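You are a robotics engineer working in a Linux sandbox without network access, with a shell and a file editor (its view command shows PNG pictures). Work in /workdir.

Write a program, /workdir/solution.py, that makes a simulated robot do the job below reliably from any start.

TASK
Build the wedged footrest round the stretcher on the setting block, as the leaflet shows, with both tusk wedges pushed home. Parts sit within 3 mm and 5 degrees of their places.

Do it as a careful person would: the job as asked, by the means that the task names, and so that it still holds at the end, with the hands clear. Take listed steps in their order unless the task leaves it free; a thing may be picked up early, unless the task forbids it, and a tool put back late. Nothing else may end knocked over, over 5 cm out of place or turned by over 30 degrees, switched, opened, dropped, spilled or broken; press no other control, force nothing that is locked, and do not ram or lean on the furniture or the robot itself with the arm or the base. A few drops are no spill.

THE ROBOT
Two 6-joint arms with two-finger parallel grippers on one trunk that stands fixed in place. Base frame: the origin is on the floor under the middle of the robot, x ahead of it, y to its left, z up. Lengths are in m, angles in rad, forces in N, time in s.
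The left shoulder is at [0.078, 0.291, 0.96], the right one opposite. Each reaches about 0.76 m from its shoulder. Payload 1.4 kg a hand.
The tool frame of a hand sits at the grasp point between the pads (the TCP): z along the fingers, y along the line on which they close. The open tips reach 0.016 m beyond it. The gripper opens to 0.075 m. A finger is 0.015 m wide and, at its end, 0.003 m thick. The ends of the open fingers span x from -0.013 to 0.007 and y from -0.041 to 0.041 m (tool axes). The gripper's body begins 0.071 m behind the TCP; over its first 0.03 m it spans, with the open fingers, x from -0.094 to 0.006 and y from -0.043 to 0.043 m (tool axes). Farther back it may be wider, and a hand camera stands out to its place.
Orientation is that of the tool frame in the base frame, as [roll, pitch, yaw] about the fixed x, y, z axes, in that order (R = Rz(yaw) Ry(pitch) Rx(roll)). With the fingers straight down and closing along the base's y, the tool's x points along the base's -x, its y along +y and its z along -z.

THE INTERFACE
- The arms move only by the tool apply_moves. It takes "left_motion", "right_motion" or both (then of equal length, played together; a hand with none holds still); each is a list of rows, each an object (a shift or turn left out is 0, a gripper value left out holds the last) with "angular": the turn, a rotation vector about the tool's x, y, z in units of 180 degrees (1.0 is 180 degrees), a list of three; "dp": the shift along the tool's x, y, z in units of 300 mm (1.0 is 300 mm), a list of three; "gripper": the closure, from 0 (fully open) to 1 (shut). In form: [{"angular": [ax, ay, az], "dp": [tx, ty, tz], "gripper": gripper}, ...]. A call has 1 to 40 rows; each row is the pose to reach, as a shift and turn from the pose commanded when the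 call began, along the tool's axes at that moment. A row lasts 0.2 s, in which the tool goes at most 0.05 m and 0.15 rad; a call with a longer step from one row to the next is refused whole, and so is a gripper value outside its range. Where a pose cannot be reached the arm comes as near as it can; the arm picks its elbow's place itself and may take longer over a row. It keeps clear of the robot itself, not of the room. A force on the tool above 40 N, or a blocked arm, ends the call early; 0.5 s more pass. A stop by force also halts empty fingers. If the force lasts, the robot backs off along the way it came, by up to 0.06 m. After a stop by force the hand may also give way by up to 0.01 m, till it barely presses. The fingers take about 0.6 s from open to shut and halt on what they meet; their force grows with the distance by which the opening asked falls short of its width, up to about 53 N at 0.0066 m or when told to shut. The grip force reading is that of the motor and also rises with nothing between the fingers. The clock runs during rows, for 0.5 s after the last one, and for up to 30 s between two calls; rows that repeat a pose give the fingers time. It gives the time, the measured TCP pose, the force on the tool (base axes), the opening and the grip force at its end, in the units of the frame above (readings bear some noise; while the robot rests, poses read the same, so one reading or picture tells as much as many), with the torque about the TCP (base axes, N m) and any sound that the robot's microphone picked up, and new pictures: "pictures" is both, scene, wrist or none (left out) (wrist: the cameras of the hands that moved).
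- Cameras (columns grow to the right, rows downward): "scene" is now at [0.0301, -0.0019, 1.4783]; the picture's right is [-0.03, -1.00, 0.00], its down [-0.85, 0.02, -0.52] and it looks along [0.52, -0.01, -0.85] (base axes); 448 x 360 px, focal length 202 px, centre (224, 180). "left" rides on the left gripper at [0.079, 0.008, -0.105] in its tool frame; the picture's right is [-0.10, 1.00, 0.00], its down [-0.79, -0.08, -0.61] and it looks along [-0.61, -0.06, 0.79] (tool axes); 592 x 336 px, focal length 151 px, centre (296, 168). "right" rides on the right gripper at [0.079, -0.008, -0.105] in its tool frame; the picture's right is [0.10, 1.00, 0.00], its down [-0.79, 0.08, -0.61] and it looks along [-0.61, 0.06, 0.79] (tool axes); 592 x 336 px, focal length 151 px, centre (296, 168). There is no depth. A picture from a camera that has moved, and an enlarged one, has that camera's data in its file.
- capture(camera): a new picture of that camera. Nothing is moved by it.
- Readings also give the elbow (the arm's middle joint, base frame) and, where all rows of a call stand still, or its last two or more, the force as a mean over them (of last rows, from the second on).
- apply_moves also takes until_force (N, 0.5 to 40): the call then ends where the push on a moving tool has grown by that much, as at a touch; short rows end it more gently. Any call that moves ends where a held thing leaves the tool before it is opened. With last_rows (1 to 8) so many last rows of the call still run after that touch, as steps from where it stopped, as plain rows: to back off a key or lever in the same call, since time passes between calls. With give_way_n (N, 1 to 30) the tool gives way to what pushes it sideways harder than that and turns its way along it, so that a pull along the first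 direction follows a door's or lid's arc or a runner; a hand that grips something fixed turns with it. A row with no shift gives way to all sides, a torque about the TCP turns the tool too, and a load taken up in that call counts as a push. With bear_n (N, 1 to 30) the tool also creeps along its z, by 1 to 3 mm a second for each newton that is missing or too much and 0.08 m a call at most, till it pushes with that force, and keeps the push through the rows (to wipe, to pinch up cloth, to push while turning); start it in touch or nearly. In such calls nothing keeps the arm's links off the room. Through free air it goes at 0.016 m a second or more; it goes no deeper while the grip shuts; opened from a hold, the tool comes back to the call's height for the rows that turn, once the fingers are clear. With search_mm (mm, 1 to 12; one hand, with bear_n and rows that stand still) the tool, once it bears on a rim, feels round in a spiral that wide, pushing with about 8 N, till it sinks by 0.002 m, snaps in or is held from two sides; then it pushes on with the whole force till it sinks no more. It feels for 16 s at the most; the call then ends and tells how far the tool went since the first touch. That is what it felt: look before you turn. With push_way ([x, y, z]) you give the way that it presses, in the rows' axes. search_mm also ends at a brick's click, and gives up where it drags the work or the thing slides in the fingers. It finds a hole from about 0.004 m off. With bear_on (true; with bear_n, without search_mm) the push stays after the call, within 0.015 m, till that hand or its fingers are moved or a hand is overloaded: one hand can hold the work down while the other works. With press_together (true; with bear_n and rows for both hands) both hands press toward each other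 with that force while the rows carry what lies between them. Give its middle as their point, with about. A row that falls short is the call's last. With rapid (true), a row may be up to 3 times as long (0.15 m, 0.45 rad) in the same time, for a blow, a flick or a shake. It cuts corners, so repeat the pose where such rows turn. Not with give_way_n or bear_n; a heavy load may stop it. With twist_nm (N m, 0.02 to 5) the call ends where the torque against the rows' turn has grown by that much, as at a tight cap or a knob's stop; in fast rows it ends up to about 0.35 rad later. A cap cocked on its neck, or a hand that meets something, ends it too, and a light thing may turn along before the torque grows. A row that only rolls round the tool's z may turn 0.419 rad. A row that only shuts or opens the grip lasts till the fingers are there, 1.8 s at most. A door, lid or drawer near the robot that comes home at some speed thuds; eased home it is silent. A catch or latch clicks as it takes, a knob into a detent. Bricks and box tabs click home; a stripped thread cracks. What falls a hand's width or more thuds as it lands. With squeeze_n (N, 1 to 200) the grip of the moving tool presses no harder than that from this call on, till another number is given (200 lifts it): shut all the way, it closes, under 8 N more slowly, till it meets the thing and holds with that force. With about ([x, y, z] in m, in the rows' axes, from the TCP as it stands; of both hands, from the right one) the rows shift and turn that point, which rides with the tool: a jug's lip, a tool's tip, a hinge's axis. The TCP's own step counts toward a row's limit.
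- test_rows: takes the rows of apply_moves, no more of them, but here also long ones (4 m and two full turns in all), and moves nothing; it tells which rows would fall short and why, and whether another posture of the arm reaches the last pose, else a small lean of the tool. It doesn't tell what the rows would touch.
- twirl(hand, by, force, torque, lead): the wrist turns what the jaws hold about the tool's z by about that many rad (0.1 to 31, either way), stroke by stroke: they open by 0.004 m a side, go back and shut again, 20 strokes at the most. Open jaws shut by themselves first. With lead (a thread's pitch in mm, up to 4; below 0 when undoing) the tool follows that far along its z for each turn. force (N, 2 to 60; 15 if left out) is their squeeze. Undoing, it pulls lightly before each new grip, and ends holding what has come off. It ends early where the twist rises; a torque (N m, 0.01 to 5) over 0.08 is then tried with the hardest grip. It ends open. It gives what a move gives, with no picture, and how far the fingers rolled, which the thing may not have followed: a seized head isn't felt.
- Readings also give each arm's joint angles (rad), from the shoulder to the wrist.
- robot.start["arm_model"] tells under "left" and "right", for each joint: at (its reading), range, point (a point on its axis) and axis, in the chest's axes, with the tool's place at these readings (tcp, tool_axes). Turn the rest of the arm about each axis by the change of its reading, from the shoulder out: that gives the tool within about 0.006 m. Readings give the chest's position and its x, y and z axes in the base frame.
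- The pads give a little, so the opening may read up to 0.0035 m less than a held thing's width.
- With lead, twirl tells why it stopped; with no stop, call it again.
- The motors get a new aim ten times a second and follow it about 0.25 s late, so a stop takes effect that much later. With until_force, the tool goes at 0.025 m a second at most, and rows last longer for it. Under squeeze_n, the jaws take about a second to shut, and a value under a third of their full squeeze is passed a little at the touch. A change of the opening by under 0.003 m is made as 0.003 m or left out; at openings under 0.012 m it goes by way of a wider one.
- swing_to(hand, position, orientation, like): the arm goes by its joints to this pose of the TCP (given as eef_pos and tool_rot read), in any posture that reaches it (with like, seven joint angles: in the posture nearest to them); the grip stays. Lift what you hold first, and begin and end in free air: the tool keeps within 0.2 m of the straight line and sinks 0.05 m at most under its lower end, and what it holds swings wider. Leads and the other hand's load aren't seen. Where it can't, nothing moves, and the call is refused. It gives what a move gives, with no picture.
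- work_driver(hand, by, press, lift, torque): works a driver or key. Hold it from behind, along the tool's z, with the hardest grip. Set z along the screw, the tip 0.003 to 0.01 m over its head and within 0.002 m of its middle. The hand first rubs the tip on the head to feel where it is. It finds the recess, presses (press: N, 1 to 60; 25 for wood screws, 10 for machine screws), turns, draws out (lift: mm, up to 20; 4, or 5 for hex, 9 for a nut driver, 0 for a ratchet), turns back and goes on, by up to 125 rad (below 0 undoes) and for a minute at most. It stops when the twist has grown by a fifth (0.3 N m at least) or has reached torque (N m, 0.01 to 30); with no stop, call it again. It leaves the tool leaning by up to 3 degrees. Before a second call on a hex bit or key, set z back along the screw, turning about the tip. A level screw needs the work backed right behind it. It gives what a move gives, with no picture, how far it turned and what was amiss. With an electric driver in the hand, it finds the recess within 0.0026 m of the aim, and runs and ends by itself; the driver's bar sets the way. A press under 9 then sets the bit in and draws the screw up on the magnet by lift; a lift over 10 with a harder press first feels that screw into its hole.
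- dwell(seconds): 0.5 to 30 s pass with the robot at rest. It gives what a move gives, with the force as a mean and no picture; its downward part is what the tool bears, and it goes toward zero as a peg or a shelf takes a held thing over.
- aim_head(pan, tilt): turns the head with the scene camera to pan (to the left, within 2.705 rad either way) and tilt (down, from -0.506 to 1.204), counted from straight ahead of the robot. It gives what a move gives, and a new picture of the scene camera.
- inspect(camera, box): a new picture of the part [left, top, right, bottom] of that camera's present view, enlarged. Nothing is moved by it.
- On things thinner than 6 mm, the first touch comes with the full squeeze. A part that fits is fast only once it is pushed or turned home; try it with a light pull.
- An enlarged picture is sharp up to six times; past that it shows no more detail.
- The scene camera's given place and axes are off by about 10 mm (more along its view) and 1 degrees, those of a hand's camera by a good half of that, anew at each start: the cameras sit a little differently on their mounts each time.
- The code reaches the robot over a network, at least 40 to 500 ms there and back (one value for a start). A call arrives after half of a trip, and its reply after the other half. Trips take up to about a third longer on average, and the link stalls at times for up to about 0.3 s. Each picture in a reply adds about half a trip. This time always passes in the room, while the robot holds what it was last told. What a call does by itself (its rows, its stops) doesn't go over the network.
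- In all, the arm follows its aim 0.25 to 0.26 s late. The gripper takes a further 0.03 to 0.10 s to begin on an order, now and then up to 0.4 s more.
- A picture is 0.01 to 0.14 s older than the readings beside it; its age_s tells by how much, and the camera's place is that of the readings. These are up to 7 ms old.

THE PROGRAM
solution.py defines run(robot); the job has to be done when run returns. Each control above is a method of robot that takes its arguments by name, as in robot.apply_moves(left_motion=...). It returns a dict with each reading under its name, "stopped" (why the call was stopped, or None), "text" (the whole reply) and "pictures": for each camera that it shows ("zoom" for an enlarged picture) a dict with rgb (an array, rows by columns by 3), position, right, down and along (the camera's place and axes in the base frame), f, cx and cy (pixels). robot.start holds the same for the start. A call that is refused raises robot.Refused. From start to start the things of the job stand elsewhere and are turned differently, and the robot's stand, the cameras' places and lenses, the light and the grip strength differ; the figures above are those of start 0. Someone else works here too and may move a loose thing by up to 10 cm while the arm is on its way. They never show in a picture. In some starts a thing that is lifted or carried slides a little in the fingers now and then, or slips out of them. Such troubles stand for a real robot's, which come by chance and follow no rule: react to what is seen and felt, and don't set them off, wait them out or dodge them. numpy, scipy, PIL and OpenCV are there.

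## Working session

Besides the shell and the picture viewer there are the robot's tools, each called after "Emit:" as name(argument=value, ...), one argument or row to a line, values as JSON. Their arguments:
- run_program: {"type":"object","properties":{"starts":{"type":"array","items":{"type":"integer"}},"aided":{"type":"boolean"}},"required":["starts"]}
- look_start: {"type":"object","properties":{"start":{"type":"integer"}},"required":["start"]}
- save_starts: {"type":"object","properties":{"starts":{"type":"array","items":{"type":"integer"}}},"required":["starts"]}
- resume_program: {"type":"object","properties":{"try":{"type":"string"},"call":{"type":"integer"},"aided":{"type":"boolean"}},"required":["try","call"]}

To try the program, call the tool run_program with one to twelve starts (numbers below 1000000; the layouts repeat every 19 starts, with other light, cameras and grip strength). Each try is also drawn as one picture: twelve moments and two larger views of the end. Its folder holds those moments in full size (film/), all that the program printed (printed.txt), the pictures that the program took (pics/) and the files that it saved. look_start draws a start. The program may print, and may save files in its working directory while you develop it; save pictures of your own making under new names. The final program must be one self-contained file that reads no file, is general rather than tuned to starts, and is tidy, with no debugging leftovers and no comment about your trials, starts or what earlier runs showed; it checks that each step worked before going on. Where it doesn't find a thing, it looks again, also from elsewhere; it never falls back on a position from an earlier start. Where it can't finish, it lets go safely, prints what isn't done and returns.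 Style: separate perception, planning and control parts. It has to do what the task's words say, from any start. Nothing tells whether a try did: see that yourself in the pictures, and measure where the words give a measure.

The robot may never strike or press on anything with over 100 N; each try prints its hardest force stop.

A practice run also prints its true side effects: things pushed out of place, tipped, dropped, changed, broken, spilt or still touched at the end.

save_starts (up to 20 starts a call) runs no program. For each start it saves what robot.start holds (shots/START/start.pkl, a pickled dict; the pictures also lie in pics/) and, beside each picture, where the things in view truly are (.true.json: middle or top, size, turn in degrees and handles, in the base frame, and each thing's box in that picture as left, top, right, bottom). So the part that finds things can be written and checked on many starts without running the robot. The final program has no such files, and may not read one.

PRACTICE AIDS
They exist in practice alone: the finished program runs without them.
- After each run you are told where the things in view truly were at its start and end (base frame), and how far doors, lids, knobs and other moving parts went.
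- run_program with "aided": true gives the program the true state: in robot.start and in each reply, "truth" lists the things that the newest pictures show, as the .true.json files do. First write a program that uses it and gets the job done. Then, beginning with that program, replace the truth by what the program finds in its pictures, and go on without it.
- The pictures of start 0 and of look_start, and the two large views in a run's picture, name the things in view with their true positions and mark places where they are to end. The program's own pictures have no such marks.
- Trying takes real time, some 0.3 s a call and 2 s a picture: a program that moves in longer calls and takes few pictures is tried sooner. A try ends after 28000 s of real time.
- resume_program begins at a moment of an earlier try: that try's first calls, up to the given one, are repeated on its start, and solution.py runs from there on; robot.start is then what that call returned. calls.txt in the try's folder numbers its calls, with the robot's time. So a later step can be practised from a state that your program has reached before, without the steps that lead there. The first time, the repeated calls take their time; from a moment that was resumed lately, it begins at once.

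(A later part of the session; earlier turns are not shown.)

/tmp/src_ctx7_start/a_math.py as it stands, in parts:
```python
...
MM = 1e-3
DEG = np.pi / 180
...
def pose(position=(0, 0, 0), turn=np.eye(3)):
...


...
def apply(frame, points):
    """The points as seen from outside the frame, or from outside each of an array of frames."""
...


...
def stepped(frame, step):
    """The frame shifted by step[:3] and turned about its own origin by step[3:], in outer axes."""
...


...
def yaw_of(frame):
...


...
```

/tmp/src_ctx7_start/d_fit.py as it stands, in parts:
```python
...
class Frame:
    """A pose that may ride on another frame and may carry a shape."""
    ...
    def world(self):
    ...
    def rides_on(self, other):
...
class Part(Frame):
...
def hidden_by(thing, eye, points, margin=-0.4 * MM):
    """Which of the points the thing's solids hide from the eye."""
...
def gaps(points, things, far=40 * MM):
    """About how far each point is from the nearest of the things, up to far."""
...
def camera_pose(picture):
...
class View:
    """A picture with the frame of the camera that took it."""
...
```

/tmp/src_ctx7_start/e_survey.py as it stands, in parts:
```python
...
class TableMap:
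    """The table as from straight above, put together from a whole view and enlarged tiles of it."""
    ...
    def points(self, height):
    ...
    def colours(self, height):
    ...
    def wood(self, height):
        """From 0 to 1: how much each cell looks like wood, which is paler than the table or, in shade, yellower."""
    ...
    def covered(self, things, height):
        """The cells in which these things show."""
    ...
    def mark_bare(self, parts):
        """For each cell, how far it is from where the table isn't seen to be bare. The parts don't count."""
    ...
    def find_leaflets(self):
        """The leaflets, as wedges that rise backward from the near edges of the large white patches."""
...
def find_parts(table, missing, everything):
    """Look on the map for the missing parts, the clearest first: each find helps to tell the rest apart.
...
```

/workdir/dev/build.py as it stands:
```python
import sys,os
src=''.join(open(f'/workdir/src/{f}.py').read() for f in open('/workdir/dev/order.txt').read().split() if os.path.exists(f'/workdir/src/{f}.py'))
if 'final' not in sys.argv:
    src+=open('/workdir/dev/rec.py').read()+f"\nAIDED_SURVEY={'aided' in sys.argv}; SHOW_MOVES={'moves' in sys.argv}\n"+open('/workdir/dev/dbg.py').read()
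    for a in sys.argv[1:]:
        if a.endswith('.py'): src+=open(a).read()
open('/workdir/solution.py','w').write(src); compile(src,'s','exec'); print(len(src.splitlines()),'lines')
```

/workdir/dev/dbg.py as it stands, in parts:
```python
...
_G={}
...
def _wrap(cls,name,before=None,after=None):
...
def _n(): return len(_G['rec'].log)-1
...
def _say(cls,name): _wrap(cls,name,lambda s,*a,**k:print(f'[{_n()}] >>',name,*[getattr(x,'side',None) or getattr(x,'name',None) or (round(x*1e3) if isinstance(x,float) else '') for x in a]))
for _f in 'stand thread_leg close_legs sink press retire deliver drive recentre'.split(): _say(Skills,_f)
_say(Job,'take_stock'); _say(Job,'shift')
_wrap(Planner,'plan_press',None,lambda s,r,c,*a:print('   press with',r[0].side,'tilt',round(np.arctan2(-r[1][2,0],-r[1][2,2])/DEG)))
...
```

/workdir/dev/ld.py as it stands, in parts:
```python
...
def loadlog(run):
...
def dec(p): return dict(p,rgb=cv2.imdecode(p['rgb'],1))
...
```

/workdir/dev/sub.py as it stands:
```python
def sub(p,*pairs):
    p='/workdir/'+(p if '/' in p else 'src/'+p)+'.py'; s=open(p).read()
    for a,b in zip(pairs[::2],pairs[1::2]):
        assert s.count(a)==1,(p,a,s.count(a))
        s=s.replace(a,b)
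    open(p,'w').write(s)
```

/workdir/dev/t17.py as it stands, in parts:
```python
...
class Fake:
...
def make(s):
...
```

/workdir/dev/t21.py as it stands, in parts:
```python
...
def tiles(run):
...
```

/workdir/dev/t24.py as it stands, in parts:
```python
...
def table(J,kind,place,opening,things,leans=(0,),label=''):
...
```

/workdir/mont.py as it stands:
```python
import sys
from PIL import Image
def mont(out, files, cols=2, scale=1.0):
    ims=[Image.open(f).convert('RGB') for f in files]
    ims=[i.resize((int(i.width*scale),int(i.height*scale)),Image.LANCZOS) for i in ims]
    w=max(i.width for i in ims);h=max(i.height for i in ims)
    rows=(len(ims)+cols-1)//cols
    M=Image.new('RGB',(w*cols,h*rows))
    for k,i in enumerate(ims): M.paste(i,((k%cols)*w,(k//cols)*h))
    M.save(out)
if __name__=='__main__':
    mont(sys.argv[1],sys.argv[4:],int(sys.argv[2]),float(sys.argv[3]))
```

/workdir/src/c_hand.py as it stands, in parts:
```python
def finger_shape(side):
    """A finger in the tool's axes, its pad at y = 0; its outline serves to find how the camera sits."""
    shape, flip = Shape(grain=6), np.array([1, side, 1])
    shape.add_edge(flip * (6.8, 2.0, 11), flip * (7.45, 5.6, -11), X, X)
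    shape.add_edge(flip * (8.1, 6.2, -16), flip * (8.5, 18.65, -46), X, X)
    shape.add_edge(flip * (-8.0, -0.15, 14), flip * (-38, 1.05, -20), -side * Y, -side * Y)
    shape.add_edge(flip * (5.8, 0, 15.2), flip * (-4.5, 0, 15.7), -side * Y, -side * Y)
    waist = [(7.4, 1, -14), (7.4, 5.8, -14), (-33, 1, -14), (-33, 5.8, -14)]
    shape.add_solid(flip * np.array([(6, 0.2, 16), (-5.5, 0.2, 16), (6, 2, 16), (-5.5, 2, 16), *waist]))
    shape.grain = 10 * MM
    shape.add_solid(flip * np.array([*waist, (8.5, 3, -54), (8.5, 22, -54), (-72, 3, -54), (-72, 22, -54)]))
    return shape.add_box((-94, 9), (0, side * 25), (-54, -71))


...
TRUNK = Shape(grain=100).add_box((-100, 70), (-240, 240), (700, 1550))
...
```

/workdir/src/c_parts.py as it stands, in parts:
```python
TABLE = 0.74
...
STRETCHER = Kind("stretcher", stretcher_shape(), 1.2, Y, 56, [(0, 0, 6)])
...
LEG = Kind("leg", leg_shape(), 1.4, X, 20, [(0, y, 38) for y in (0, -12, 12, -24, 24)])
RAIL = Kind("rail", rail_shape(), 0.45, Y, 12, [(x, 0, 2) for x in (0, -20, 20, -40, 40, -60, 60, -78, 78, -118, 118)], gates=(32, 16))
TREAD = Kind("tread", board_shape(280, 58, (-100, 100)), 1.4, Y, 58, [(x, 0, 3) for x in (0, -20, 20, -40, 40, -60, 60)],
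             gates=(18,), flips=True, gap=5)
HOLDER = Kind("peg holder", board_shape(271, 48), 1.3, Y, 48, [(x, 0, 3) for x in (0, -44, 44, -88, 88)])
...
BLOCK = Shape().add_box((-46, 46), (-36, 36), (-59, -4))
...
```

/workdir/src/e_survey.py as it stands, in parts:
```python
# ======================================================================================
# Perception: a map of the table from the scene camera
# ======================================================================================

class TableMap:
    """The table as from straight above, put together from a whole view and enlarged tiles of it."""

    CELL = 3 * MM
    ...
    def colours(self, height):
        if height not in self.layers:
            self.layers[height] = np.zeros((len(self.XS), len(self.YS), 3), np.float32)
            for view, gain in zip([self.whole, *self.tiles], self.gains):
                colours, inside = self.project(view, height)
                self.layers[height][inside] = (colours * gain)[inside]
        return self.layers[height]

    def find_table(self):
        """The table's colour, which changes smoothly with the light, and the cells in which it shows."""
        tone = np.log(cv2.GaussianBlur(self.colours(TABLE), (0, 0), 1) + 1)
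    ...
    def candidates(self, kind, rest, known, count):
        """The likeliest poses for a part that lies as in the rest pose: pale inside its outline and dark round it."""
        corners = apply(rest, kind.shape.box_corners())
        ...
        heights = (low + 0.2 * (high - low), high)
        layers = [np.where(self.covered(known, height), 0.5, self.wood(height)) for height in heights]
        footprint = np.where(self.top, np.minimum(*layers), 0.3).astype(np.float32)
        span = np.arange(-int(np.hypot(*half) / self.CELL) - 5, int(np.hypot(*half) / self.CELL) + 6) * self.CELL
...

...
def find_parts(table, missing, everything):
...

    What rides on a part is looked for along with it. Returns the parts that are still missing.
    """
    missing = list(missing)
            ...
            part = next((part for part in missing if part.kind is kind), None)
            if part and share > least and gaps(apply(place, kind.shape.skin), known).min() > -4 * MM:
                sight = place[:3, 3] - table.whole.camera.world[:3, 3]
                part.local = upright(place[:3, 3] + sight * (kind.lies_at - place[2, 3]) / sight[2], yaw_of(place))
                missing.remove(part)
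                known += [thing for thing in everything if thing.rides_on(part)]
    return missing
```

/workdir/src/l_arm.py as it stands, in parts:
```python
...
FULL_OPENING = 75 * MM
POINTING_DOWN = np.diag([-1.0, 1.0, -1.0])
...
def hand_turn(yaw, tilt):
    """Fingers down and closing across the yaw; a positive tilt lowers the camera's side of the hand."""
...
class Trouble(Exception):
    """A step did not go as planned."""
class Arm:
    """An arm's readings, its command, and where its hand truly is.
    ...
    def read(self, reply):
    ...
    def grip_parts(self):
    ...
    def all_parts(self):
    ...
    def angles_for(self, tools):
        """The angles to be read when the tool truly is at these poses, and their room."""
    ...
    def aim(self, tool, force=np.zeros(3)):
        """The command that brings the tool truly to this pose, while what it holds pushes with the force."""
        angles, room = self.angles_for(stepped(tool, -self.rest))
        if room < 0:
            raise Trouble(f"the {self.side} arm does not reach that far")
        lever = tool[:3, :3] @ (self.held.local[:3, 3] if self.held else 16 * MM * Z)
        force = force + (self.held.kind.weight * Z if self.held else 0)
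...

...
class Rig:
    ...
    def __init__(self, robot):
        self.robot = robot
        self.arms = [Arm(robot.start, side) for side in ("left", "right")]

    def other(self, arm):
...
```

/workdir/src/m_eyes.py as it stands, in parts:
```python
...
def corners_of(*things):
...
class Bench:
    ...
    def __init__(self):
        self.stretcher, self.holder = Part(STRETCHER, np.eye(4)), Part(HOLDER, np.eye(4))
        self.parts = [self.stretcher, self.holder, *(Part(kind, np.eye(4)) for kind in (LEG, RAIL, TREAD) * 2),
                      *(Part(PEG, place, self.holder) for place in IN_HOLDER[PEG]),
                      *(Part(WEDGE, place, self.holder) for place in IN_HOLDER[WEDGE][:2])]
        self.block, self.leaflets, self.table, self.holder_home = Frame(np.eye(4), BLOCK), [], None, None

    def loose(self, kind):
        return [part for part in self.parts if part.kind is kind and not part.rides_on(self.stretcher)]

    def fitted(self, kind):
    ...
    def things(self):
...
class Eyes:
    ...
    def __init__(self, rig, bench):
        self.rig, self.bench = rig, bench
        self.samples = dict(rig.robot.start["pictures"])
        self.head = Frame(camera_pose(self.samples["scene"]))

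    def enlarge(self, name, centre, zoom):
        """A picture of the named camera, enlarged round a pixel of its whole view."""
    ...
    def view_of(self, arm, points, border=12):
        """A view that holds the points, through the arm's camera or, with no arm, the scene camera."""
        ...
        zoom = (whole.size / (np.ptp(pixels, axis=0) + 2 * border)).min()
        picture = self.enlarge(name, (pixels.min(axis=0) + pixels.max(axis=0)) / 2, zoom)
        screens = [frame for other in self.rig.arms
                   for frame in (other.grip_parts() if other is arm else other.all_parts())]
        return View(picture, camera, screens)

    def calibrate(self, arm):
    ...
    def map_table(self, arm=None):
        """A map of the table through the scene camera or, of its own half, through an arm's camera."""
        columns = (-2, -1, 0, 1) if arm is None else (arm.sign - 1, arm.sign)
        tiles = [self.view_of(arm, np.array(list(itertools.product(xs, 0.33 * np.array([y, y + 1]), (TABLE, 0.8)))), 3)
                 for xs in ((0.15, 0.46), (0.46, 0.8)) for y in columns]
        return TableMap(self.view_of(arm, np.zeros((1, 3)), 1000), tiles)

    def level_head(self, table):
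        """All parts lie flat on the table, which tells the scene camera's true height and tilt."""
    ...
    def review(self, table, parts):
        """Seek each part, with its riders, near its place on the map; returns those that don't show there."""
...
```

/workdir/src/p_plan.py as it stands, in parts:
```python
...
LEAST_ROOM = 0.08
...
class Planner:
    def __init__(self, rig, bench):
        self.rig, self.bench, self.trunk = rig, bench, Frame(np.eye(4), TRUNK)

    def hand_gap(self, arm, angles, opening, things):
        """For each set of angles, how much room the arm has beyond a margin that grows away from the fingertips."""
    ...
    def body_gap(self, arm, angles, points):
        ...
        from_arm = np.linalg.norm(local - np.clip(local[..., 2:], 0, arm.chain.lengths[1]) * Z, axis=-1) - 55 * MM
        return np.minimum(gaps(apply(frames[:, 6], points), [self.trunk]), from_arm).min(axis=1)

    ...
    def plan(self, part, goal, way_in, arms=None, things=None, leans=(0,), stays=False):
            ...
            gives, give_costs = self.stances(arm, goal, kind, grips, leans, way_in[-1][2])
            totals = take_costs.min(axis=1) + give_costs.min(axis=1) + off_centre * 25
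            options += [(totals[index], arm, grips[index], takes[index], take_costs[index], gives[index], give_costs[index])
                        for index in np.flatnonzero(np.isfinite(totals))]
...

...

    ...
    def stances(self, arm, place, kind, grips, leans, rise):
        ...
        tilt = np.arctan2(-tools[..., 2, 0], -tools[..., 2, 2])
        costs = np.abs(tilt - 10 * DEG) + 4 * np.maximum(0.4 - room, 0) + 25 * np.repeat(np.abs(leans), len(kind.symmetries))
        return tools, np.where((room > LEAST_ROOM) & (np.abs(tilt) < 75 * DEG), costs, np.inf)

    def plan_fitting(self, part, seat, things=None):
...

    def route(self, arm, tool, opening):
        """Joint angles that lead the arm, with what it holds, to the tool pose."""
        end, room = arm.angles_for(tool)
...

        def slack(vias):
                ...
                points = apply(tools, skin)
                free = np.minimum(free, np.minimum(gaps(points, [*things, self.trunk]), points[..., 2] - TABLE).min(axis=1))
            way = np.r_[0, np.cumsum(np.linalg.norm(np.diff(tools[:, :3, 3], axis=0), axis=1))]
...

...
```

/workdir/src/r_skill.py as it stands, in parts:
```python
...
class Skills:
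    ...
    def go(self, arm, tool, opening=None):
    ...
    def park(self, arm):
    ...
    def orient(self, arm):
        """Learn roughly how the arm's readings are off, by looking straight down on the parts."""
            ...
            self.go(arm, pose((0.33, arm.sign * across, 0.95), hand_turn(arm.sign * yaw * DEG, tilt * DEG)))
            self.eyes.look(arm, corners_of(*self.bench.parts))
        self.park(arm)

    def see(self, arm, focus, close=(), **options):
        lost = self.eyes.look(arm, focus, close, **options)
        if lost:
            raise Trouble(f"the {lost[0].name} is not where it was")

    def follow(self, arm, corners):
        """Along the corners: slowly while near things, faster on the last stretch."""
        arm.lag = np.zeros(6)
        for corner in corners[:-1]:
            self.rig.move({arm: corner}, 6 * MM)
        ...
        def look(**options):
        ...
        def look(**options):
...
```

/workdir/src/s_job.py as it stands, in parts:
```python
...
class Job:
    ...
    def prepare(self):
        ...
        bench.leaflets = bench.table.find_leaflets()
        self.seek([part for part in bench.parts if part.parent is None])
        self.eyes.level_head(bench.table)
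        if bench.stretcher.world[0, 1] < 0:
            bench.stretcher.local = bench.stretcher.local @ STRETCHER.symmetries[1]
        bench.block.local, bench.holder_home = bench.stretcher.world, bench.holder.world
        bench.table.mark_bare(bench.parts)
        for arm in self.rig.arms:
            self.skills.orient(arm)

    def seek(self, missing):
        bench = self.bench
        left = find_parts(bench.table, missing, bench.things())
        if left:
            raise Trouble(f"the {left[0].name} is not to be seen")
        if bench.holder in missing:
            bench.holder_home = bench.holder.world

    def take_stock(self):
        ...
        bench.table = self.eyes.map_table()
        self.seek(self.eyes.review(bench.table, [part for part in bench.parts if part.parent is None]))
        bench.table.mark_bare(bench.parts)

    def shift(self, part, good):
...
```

```bash
cd /workdir && cat dev/t17.py dev/rec.py; ls dev; ls runs | tail -30; du -sh runs; df -h /workdir | tail -1
```

```text
import json,pickle,time,sys
exec(open('/workdir/solution.py').read())
def layout(s):
    t=json.load(open(f'/workdir/shots/{s}/pics/000_scene.true.json'))['things']
    for h in ('left','right'):
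        for x in json.load(open(f'/workdir/shots/{s}/pics/000_{h}.true.json'))['things']:
            if not any(x['centre']==y['centre'] for y in t): t.append(x)
    return t
class Fake:
    def __init__(s,st): s.start=st; s.log=[0]
class FakeTable(TableMap):
    def __init__(s,st):
        P=s.points(0)-st[:3,3]; ok=(P[...,0]>-0.27)&(P[...,0]<0.3)&(P[...,1]>-0.52)&(P[...,1]<0.47)
        s.bare=cv2.distanceTransform(ok.astype(np.uint8),cv2.DIST_L2,3)*s.CELL
def make(s):
    _G['rec']=F=Fake(pickle.load(open(f'/workdir/shots/{s}/start.pkl','rb'))); J=Job(F); b=J.bench; T=layout(s); used=[]
    P=lambda t:upright(t['centre'],t['yaw']*DEG)
    for p in b.parts:
        if p.parent is None:
            c=[t for t in T if KINDS.get(t['name']) is p.kind and t not in used]
            if c: p.local=P(c[0]); used.append(c[0])
            else:
                a,c=[P(t) for t in T if t['name']=='tusk wedge']; p.local=upright(np.r_[(a[:2,3]+c[:2,3])/2-0.0028*a[:2,0],0.749],yaw_of(a))
    st=b.block.local=b.stretcher.world; b.table=FakeTable(st)
    b.leaflets=[Frame(upright((st[0,3]+0.16,st[1,3],0.74),0),Shape(grain=100).add_solid([(x,y,z) for x,z in ((0,0),(95,275),(200,275),(200,0)) for y in (-250,250)]))]
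    b.leaflets=[]
    if s<10:
        L=pickle.load(open(f'/workdir/runs/014_start{s+19}/log.pkl','rb')); D=lambda p:dict(p,rgb=cv2.imdecode(p['rgb'],1)); w=D(L[6]['r']['pictures']['scene']); h=Frame(camera_pose(w))
        b.table=TableMap(View(w,h),[View(D(l['r']['pictures']['zoom']),h) for l in L[7:15]]); b.leaflets=b.table.find_leaflets(); b.table.mark_bare(b.parts)
    def put(m): print('   SHIFT',m.part.name,m.arm.side,'lean',round(np.linalg.norm(difference(m.take,m.grip)[3:])/DEG),np.round(m.way_out[-1]*1e3),_six(difference(m.goal,m.part.world))[[0,1,5]]); m.part.local,m.part.parent=m.place,m.base
    def pick(m): J.m=m
    J.skills.pick=pick; J.skills.deliver=put; b.holder_home=b.holder.world
    return J
if __name__=='__main__':
  _G['quiet']=True
  for s in map(int,sys.argv[1:]):
    J=make(s%19); b=J.bench; st=b.stretcher
    if s>18:
        rng=np.random.default_rng(s)
        for a in J.rig.arms: a.state=a.state+0.8*rng.standard_normal(17)*Arm.STATE_SPREAD
    t0=time.time(); out=[]
    try:
        J.clear_site(); t1=time.time()-t0
        for seat in [SEATS[1],SEATS[0]]+SEATS[2:]:
            m=J.choose(seat); t=m.part.world@m.grip; m.part.parent,m.part.local=st,m.place
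            out.append(f"{seat[0].name[0]}{m.arm.side[0].upper()}{np.arctan2(-t[2,0],-t[2,2])/DEG:.0f}"+(f'/L{np.linalg.norm(m.lean)/DEG:.0f}' if m.lean.any() else '')+(f'/T{np.linalg.norm(difference(m.take,m.grip)[3:])/DEG:.0f}' if np.abs(m.take-m.grip).max()>0.01 else '')+('*' if len(m.way_out)>1 else '')+(f'/D{m.drop*1e3:.0f}' if m.drop else '')+(f'@{(m.grip@pose(PAD*Z))[0,3]*1e3:.0f},{(m.grip@pose(PAD*Z))[2,3]*1e3:.0f}' if seat[0] is WEDGE else ''))
    except Trouble as e: out.append(str(e))
    print('layout',s,' '.join(out),f'{t1:.0f}s {time.time()-t0:.0f}s')


import pickle as _pickle, time as _time, zlib as _zlib
np.set_printoptions(precision=4, suppress=True, linewidth=170)
class Rec:
    """dev only: records every call"""
    def __init__(s, robot):
        s.r=robot; s.start=robot.start; s.Refused=robot.Refused; s.log=[]; s.tag={}; s.note('start',{},robot.start)
    def note(s,name,kw,r):
        d={k:v for k,v in r.items() if k!='pictures'}
        d['pictures']={c:{k:(cv2.imencode('.png',np.ascontiguousarray(v[...,:3]))[1] if k=='rgb' else v) for k,v in p.items()} for c,p in (r.get('pictures') or {}).items()}
        s.log.append(dict(name=name,kw=kw,r=d,tag=dict(getattr(s,'tag',{}))))
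    def __getattr__(s,name):
        f=getattr(s.r,name)
        def call(**kw):
            r=f(**kw); s.note(name,kw,r); return r
        return call
    def save(s): _pickle.dump(s.log,open('log.pkl','wb'))
aid.py
base0.py
build.py
dbg.py
e1.py
e2.py
e3.py
e4.py
e5.py
e6.py
g.pkl
grid.py
help0.py
kin0.py
ld.py
lib.py
order.txt
poses.pkl
rec.py
rect.py
relook.py
shp.py
sm.sh
sub.py
t1.py
t10.py
t11.py
t12.py
t13.py
t14.py
t15.py
t16.py
t17.py
t18.py
t19.py
t2.py
t20.py
t21.py
t22.py
t23.py
t24.py
t25.py
t26.py
t27.py
t28.py
t29.py
t3.py
t30.py
t31.py
t4.py
t5.py
t6.py
t7.py
t8.py
t9.py
vt.py
x1.py
x2.py
x3.py
x4.py
017_start57
017_start58
017_start60
017_start62
017_start64
017_start68
017_start73
017_start74
018_start0
019_start0
020_start77
020_start79
020_start81
020_start82
020_start83
020_start85
020_start88
020_start92
020_start93
020_start94
021_start77
021_start94
022_start79
022_start81
022_start82
022_start83
022_start85
022_start88
022_start92
022_start93
2.4G	runs
/dev/vda        252G  3.8G   78G   5% /
```

```bash
cd /workdir && python3 - <<'E'
exec(open('dev/sub.py').read())
sub('e_survey','''            if part and share > least and gaps(apply(place, kind.shape.skin), known).min() > -4 * MM:
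''','''            if part and share > least and gaps(apply(place, np.vstack([kind.shape.skin, kind.shape.skin / 2])), known).min() > -3.5 * MM:
''')
E
python3 dev/build.py moves
cat > dev/t32.py <<'E'
exec(open('/workdir/dev/ld.py').read())
def survey(run):
    L=loadlog(run); st=dict(L[0]['r']); st['pictures']={k:dec(p) for k,p in st['pictures'].items()}
    _G['rec']=F=Fake(st); J=Job(F); b=J.bench
    i=next(i for i,l in enumerate(L) if l['name']=='aim_head')
    J.eyes.head.local=camera_pose(L[i]['r']['pictures']['scene']); h=J.eyes.head
    z=[dec(l['r']['pictures']['zoom']) for l in L[i+1:i+10] if l['name']=='inspect']
    b.table=TableMap(View(z[8],h),[View(p,h) for p in z[:8]]); b.leaflets=b.table.find_leaflets()
    J.L=L; J.i=i
    return J
if __name__=='__main__':
  for run in sys.argv[1:]:
    J=survey(run); b=J.bench; t=time.time()
    left=find_parts(b.table,[p for p in b.parts if p.parent is None],b.things())
    print(run,int(run.split('start')[1])%19,'left',[p.name for p in left],' '.join(f'{p.name[0]}({p.world[0,3]*1e3:.0f},{p.world[1,3]*1e3:.0f},{yaw_of(p.world)/DEG:.0f})' for p in b.parts if p.parent is None and p not in left),f'{time.time()-t:.0f}s')
E
sed -i "s/^if __name__=='__main__':/if __name__=='__main__' and 't32' in sys.argv[0]:/" dev/t32.py
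python3 -u dev/t32.py 022_start79 017_start60 017_start64 020_start79 2>&1 | tail
```

```text
2249 lines
022_start79 3 left ['rail'] s(553,-157,89) p(405,-87,-83) l(562,-394,99) r(382,-444,58) t(507,256,5) l(573,26,85) t(484,115,174) 14s
017_start60 3 left ['rail'] s(542,-162,89) p(400,-94,-83) l(551,-394,98) r(376,-445,58) t(476,100,174) l(559,15,85) t(497,235,4) 14s
017_start64 7 left [] s(479,1,89) p(341,-106,-102) l(434,227,82) r(422,-268,-1) t(400,339,20) l(527,-205,81) r(490,-400,46) t(506,110,5) 12s
020_start79 3 left ['rail'] s(554,-157,89) p(405,-87,-83) l(562,-395,99) r(382,-445,57) t(507,256,5) l(574,26,85) t(484,115,174) 13s
```

```bash
cd /workdir && cat > /tmp/a.py <<'E'
exec(open('/workdir/dev/t32.py').read().split("if __name__")[0])
J=survey('022_start79'); b=J.bench
T=b.table
cv2.imwrite('v/a1.png',np.hstack([T.tiles[5].rgb,T.tiles[4].rgb])[...,::-1])
cv2.imwrite('v/a2.png',T.whole.rgb[...,::-1])
E
python3 /tmp/a.py && python3 mont.py v/a.png 1 1.5 v/a1.png v/a2.png; ls shots/3/pics; cat shots/3/pics/000_scene.true.json | head -c 1500
```

```text
000_left.json
000_left.png
000_left.true.json
000_right.json
000_right.png
000_right.true.json
000_scene.json
000_scene.png
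000_scene.true.json
{"time_s": 0.0, "things": [{"name": "leg board", "centre": [0.567, 0.029, 0.8], "size": [0.02, 0.136, 0.12], "yaw": -94.0, "tilt": 0, "foot_top_z": [0.74, 0.86], "box": [184, 141, 195, 186]}, {"name": "tusk wedge", "centre": [0.391, 0.024, 0.777], "size": [0.016, 0.012, 0.064], "yaw": -82.0, "tilt": 0, "foot_top_z": [0.745, 0.809], "box": [193, 198, 198, 209]}, {"name": "notched rail", "centre": [0.389, -0.435, 0.756], "size": [0.26, 0.012, 0.032], "yaw": 59.0, "tilt": 0, "foot_top_z": [0.74, 0.772], "box": [278, 175, 335, 197]}, {"name": "tread board", "centre": [0.481, 0.113, 0.749], "size": [0.28, 0.058, 0.018], "yaw": -5.0, "tilt": 0, "foot_top_z": [0.74, 0.758], "box": [163, 162, 180, 226]}, {"name": "leg board", "centre": [0.563, -0.381, 0.8], "size": [0.02, 0.136, 0.12], "yaw": -80.0, "tilt": 0, "foot_top_z": [0.74, 0.86], "box": [274, 130, 300, 170]}, {"name": "tusk wedge", "centre": [0.424, -0.198, 0.777], "size": [0.016, 0.012, 0.064], "yaw": -82.0, "tilt": 0, "foot_top_z": [0.745, 0.809], "box": [249, 181, 255, 191]}, {"name": "notched rail", "centre": [0.609, -0.158, 0.756], "size": [0.26, 0.012, 0.032], "yaw": 101.0, "tilt": 0, "foot_top_z": [0.74, 0.772]}, {"name": "tread board", "centre": [0.5, 0.25, 0.749], "size": [0.28, 0.058, 0.018], "yaw": 6.0, "tilt": 0, "foot_top_z": [0.74, 0.758], "box": [130, 185, 149, 228]}, {"name": "walnut peg", "centre": [0.397, -0.019, 0.766], "size": [0.01, 0.01, 0.04], "yaw": -82.0, "tilt": 0, "foot_top_z": [0.746, 0.786]}, {"na
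```

View /workdir/v/a.png

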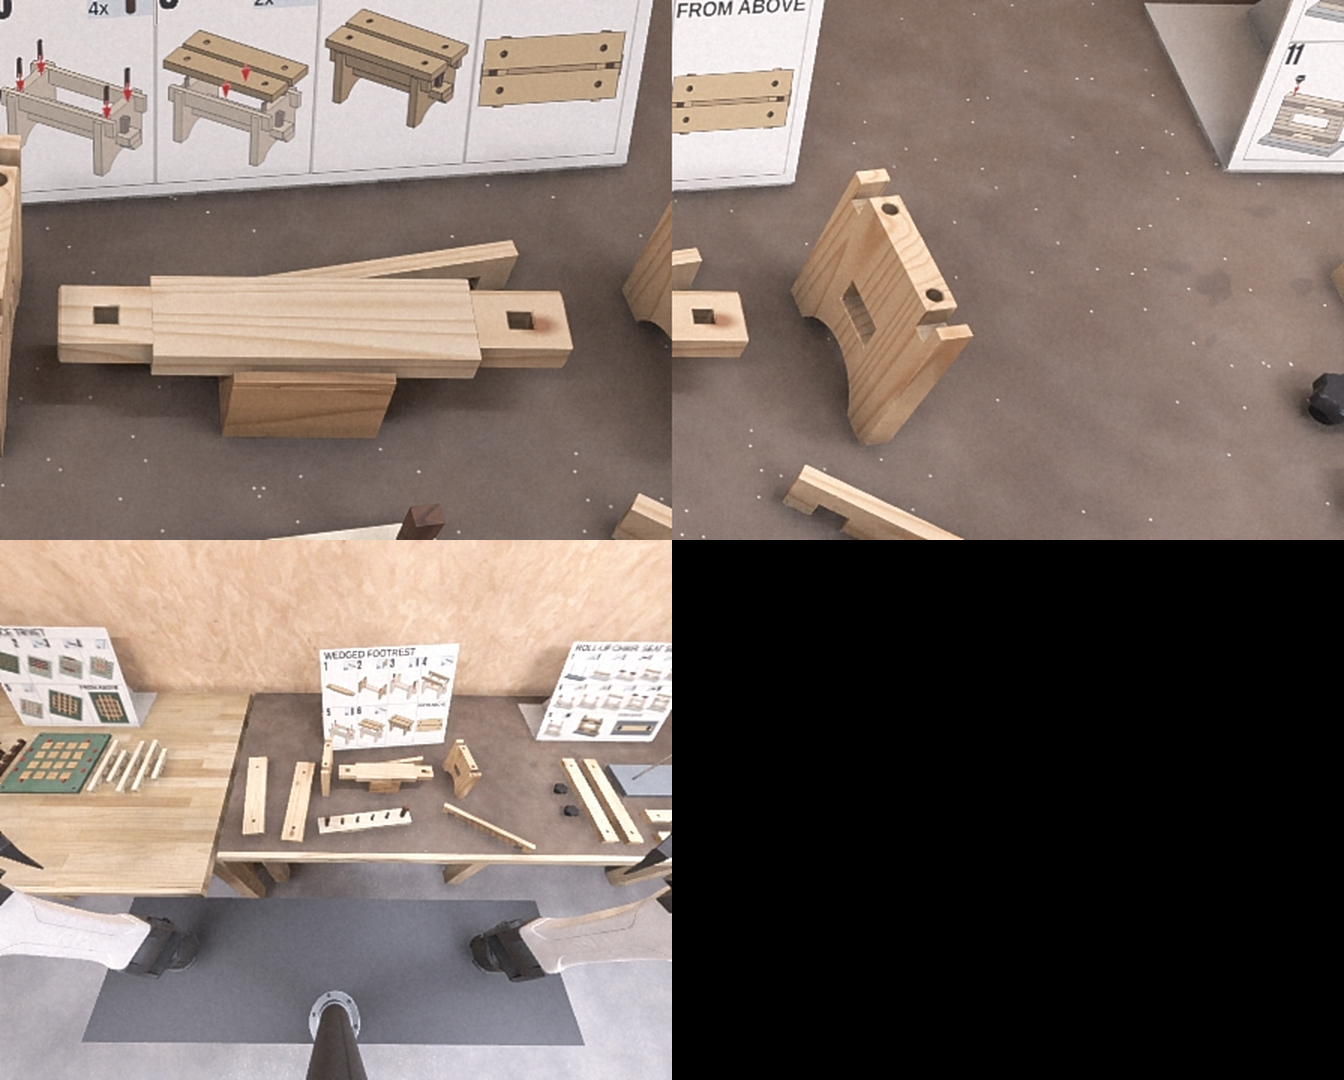

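```bash
cd /workdir && python3 - <<'E'
exec(open('dev/sub.py').read())
# survey: missing parts are put NOWHERE; hand camera maps
sub('e_survey','''            if part and share > least and gaps(apply(place, np.vstack([kind.shape.skin, kind.shape.skin / 2])), known).min() > -3.5 * MM:
''','''            filling = apply(place, np.vstack([kind.shape.skin, kind.shape.skin / 2]))
            if part and share > least and gaps(filling, known).min() > -4 * MM:
''',
'''    What rides on a part is looked for along with it. Returns the parts that are still missing.
''','''    What rides on a part is looked for along with it. Those that are not found are left NOWHERE.
''',
'''                known += [thing for thing in everything if thing.rides_on(part)]
    return missing
''','''                known += [thing for thing in everything if thing.rides_on(part)]
    for part in missing:
        part.local = NOWHERE
''',
'''# Perception: a map of the table from the scene camera
# ======================================================================================
''','''# Perception: a map of the table
# ======================================================================================

NOWHERE = pose(-100 * Z)

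''',
'''                self.layers[height][inside] = (colours * gain)[inside]
''','''                self.layers[height][inside] = (colours * gain)[inside]
            for screen in self.whole.screens:
                hidden = hidden_by(screen, self.whole.camera.world[:3, 3], self.points(height).reshape(-1, 3), 2 * MM)
                self.layers[height][hidden.reshape(inside.shape)] = 0
''',
'''        layers = [np.where(self.covered(known, height), 0.5, self.wood(height)) for height in heights]
''','''        layers = [np.where(self.covered(known, height) | ~self.colours(height).any(axis=2), 0.5, self.wood(height))
                  for height in heights]
''')
sub('m_eyes','''        self.block, self.leaflets, self.table, self.holder_home = Frame(np.eye(4), BLOCK), [], None, None
''','''        self.block, self.leaflets, self.table, self.holder_home = Frame(np.eye(4), BLOCK), [], None, None

    def missing(self):
        return [part for part in self.parts if part.parent is None and part.local[2, 3] < 0]
''',
'''        self.stretcher, self.holder = Part(STRETCHER, np.eye(4)), Part(HOLDER, np.eye(4))
        self.parts = [self.stretcher, self.holder, *(Part(kind, np.eye(4)) for kind in (LEG, RAIL, TREAD) * 2),
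''','''        self.stretcher, self.holder = Part(STRETCHER, NOWHERE), Part(HOLDER, NOWHERE)
        self.parts = [self.stretcher, self.holder, *(Part(kind, NOWHERE) for kind in (LEG, RAIL, TREAD) * 2),
''',
'''        self.block, self.leaflets, self.table, self.holder_home = Frame(np.eye(4), BLOCK), [], None, None
''','''        self.block, self.leaflets, self.table, self.holder_home = Frame(NOWHERE, BLOCK), [], None, None
''',
'''        picture = self.enlarge(name, (pixels.min(axis=0) + pixels.max(axis=0)) / 2, zoom)
        screens = [frame for other in self.rig.arms
                   for frame in (other.grip_parts() if other is arm else other.all_parts())]
        return View(picture, camera, screens)
''','''        return self.view_at(arm, (pixels.min(axis=0) + pixels.max(axis=0)) / 2, zoom)

    def view_at(self, arm, centre, zoom):
        screens = [frame for other in self.rig.arms for frame in (other.grip_parts() if other is arm else other.all_parts())]
        if arm is None:
            return View(self.enlarge("scene", centre, zoom), self.head, screens)
        return View(self.enlarge(arm.side, centre, zoom), arm.camera, [*screens, self.rig.trunk])
''',
'''        """A map of the table through the scene camera or, of its own half, through an arm's camera."""
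        columns = (-2, -1, 0, 1) if arm is None else (arm.sign - 1, arm.sign)
        tiles = [self.view_of(arm, np.array(list(itertools.product(xs, 0.33 * np.array([y, y + 1]), (TABLE, 0.8)))), 3)
                 for xs in ((0.15, 0.46), (0.46, 0.8)) for y in columns]
        return TableMap(self.view_of(arm, np.zeros((1, 3)), 1000), tiles)
''','''        """A map of the table through the scene camera or through an arm's camera."""
        if arm is None:
            tiles = [self.view_of(None, np.array(list(itertools.product(xs, (y, y + 0.33), (TABLE, 0.8)))), 3)
                     for xs in ((0.15, 0.46), (0.46, 0.8)) for y in (-0.66, -0.33, 0, 0.33)]
        else:
            tiles = [self.view_at(arm, centre, 2) for centre in itertools.product((148, 444), (84, 252))]
        return TableMap(self.view_at(arm, (0, 0), 1), tiles)
''')
sub('l_arm','''        self.arms = [Arm(robot.start, side) for side in ("left", "right")]
''','''        self.arms, self.trunk = [Arm(robot.start, side) for side in ("left", "right")], Frame(np.eye(4), TRUNK)
''',
'''        angles, room = self.angles_for(stepped(tool, -self.rest))
        if room < 0:
            raise Trouble(f"the {self.side} arm does not reach that far")
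''','''        angles = self.angles_for(stepped(tool, -self.rest))[0]
''')
sub('p_plan','''        self.rig, self.bench, self.trunk = rig, bench, Frame(np.eye(4), TRUNK)
''','''        self.rig, self.bench = rig, bench
''','[self.trunk]), from_arm)','[self.rig.trunk]), from_arm)','[*things, self.trunk]','[*things, self.rig.trunk]',
'''            totals = take_costs.min(axis=1) + give_costs.min(axis=1) + off_centre * 25
''','''            sight = gaps((grips @ arm.camera.local)[:, :3, 3], [Frame(np.eye(4), kind.shape)])
            blinded = np.where(sight < 18 * MM, np.inf, 25 * (40 * MM - sight))
            totals = take_costs.min(axis=1) + give_costs.min(axis=1) + off_centre * 25 + blinded
''',
'''        costs = np.abs(tilt - 10 * DEG) + 4 * np.maximum(0.4 - room, 0) + 25 * np.repeat(np.abs(leans), len(kind.symmetries))
''','''        costs = np.abs(tilt - 10 * DEG) + 4 * np.maximum(0.4 - room, 0) + 25 * np.repeat(np.abs(leans), len(kind.symmetries))
        costs += 20 * np.maximum(TRUNK.high[0] + 25 * MM - (tools @ arm.camera.local)[..., 0, 3], 0)
''',
'''    def route(self, arm, tool, opening):
''','''    def lookouts(self):
        """Arms and tool poses from which their cameras see what the scene camera can't: behind and between things."""
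        middle = self.bench.block.world[:3, 3]
        for ahead, aside in ((0.05, 0.02), (0.05, 0.22), (-0.12, 0.15)):
            for arm in self.rig.arms:
                wanted = middle + (ahead, arm.sign * aside, 0)
                tools = np.array([pose((wanted[0] - back, wanted[1], 0.98), hand_turn(-arm.sign * yaw * DEG, -10 * DEG))
                                  for back in np.arange(0, 0.2, 0.02) for yaw in (90, 70, 110)])
                angles, room = arm.angles_for(tools)
                usable = (room > 2 * LEAST_ROOM) & (self.hand_gap(arm, angles, FULL_OPENING, self.bench.things()) > 10 * MM)
                if usable.any():
                    yield arm, tools[np.argmax(usable)]

    def route(self, arm, tool, opening):
''')
sub('c_hand','(-33, 1, -14), (-33, 5.8, -14)]','(-35, 1, -14), (-35, 5.8, -14)]','(-72, 3, -54), (-72, 22, -54)','(-84, 3, -54), (-84, 22, -54)')
sub('r_skill','''            self.eyes.look(arm, corners_of(*self.bench.parts))
        self.park(arm)
''','''            self.eyes.look(arm, corners_of(*self.bench.parts))
        self.park(arm)

    def look_round(self):
        """Seek the missing parts through the hands' cameras, from one lookout after another."""
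        for arm, tool in self.planner.lookouts():
            if self.bench.missing():
                self.go(arm, tool, FULL_OPENING)
                self.eyes.look(arm, corners_of(*self.bench.parts))
                find_parts(self.eyes.map_table(arm), self.bench.missing(), self.bench.things())
                self.park(arm)
''')
sub('s_job','''        self.seek([part for part in bench.parts if part.parent is None])
        self.eyes.level_head(bench.table)
''','''        find_parts(bench.table, bench.missing(), bench.things())
        if bench.stretcher in bench.missing():
            raise Trouble("the stretcher is not to be seen")
        self.eyes.level_head(bench.table)
''',
'''        bench.block.local, bench.holder_home = bench.stretcher.world, bench.holder.world
        bench.table.mark_bare(bench.parts)
        for arm in self.rig.arms:
            self.skills.orient(arm)

    def seek(self, missing):
        bench = self.bench
        left = find_parts(bench.table, missing, bench.things())
        if left:
            raise Trouble(f"the {left[0].name} is not to be seen")
        if bench.holder in missing:
            bench.holder_home = bench.holder.world
''','''        bench.block.local = bench.stretcher.world
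        for arm in self.rig.arms:
            self.skills.orient(arm)
        self.find_rest([bench.holder])

    def find_rest(self, moved):
        """Seek from elsewhere what the scene camera has not shown."""
        bench = self.bench
        self.skills.look_round()
        if bench.missing():
            raise Trouble(f"a {bench.missing()[0].name} is not to be seen")
        if bench.holder in moved:
            bench.holder_home = bench.holder.world
        bench.table.mark_bare(bench.parts)
''',
'''        self.seek(self.eyes.review(bench.table, [part for part in bench.parts if part.parent is None]))
        bench.table.mark_bare(bench.parts)
''','''        moved = bench.missing() + self.eyes.review(bench.table, [part for part in bench.parts if part.parent is None])
        find_parts(bench.table, moved, bench.things())
        self.find_rest(moved)
''')
sub('dev/t32',"left=find_parts(b.table,[p for p in b.parts if p.parent is None],b.things())","find_parts(b.table,b.missing(),b.things()); left=b.missing()")
sub('dev/dbg',"_say(Job,'take_stock');","""_wrap(Eyes,'map_table',None,lambda s,T,c,arm=None:(print(f'[{_n()}] map',arm and arm.side),cv2.imwrite(f'map_{_n():04d}.jpg',np.hstack([np.clip(T.colours(TABLE)[...,::-1],0,255),np.repeat(255*(T.wood(TABLE)*T.top)[...,None],3,2)])[::-1,::-1].astype(np.uint8))))
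_wrap(Job,'find_rest',None,lambda s,*a:print(f'[{_n()}] found',' '.join(f'{p.name[0]}({p.world[0,3]*1e3:.0f},{p.world[1,3]*1e3:.0f},{yaw_of(p.world)/DEG:.0f})' for p in s.bench.parts if p.parent is None)))
_say(Job,'take_stock');""")
E
python3 dev/build.py moves
python3 -u dev/t32.py 022_start79 017_start64 2>&1 | tail -5
cat > /tmp/a.py <<'E'
exec(open('/workdir/dev/ld.py').read())
for s in (3,0,6,2):
    J=make(s)
    for arm,t in J.planner.lookouts(): print(s,arm.side,np.round(t[:3,3]*1e3),round(yaw_of(t@pose(turn=POINTING_DOWN))/DEG))
E
python3 /tmp/a.py
```

```text
2296 lines
022_start79 3 left ['rail'] s(553,-157,89) p(405,-87,-83) l(562,-394,99) r(382,-444,58) t(507,256,5) l(573,26,85) t(484,115,174) 15s
017_start64 7 left [] s(479,1,89) p(341,-106,-102) l(434,227,82) r(422,-268,-1) t(400,339,20) l(527,-205,81) r(490,-400,46) t(506,110,5) 13s
3 right [ 441. -370.  980.] 90
3 right [ 431. -300.  980.] 110
0 left [421. 220. 980.] -110
0 right [ 421. -220.  980.] 110
0 left [331. 150. 980.] -110
0 right [ 331. -150.  980.] 110
6 left [371. 170. 980.] -110
6 right [ 451. -270.  980.] 110
6 right [ 281. -200.  980.] 110
2 left [451. 320. 980.] -110
2 left [281. 250. 980.] -90
```

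```bash
cd /workdir && grep -n "plan rail\|Trouble\|FITTED rail\|>> " runs/022_start88/dbg.txt | sed -n 1,60p | cut -c1-170 | grep -A14 "plan rail" | head -50
```

```text
138:[176] plan rail [ 467. -381.  756.] ('right', array([-46.,   0.,   7.]), 'tilt', 50, 'yaw', 26, 89, 'lean', 9, 1, 'drop', 0) (36.7s)
151:[191] >> sink right  32 
161:[201] >> sink right  16 
249:Trouble: the rail does not go into its seat
250:[293] >> take_stock
251:[293] >> retire left
252:[293] >> retire right
256:[296] >> deliver 
257:[296] >> stand right 
274:[323] >> shift rail 
275:[323] >> shift rail 
276:[323] plan rail [ 470. -382.  756.] ('right', array([-46.,   0.,   7.]), 'tilt', 50, 'yaw', 26, 89, 'lean', 9, 1, 'drop', 0) (31.9s)
289:[337] >> sink right  32 
298:[346] >> sink right  16 
312:[361] FITTED rail 0 1 [-0.2 -0.2  0.2] 0.7 976s 
313:[361] plan rail [459. -26. 756.] ('left', array([44., -0.,  9.]), 'tilt', 30, 'yaw', -92, -91, 'lean', 0, 1, 'drop', 0) (0.3s)
327:[377] >> sink left  32 
340:[390] >> sink left  16 
346:[396] >> recentre left
359:[409] FITTED rail 0 -1 [0.3 0.4 0.7] 0.2 1077s 
373:[426] >> sink right  22 
399:[458] >> sink left  22 
431:[496] >> sink right  22 
457:[528] >> sink left  22 
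483:[557] >> sink left  18 
516:[591] >> sink left  18 
526:[601] >> recentre left
534:[608] >> retire left
535:[609] >> retire right
```

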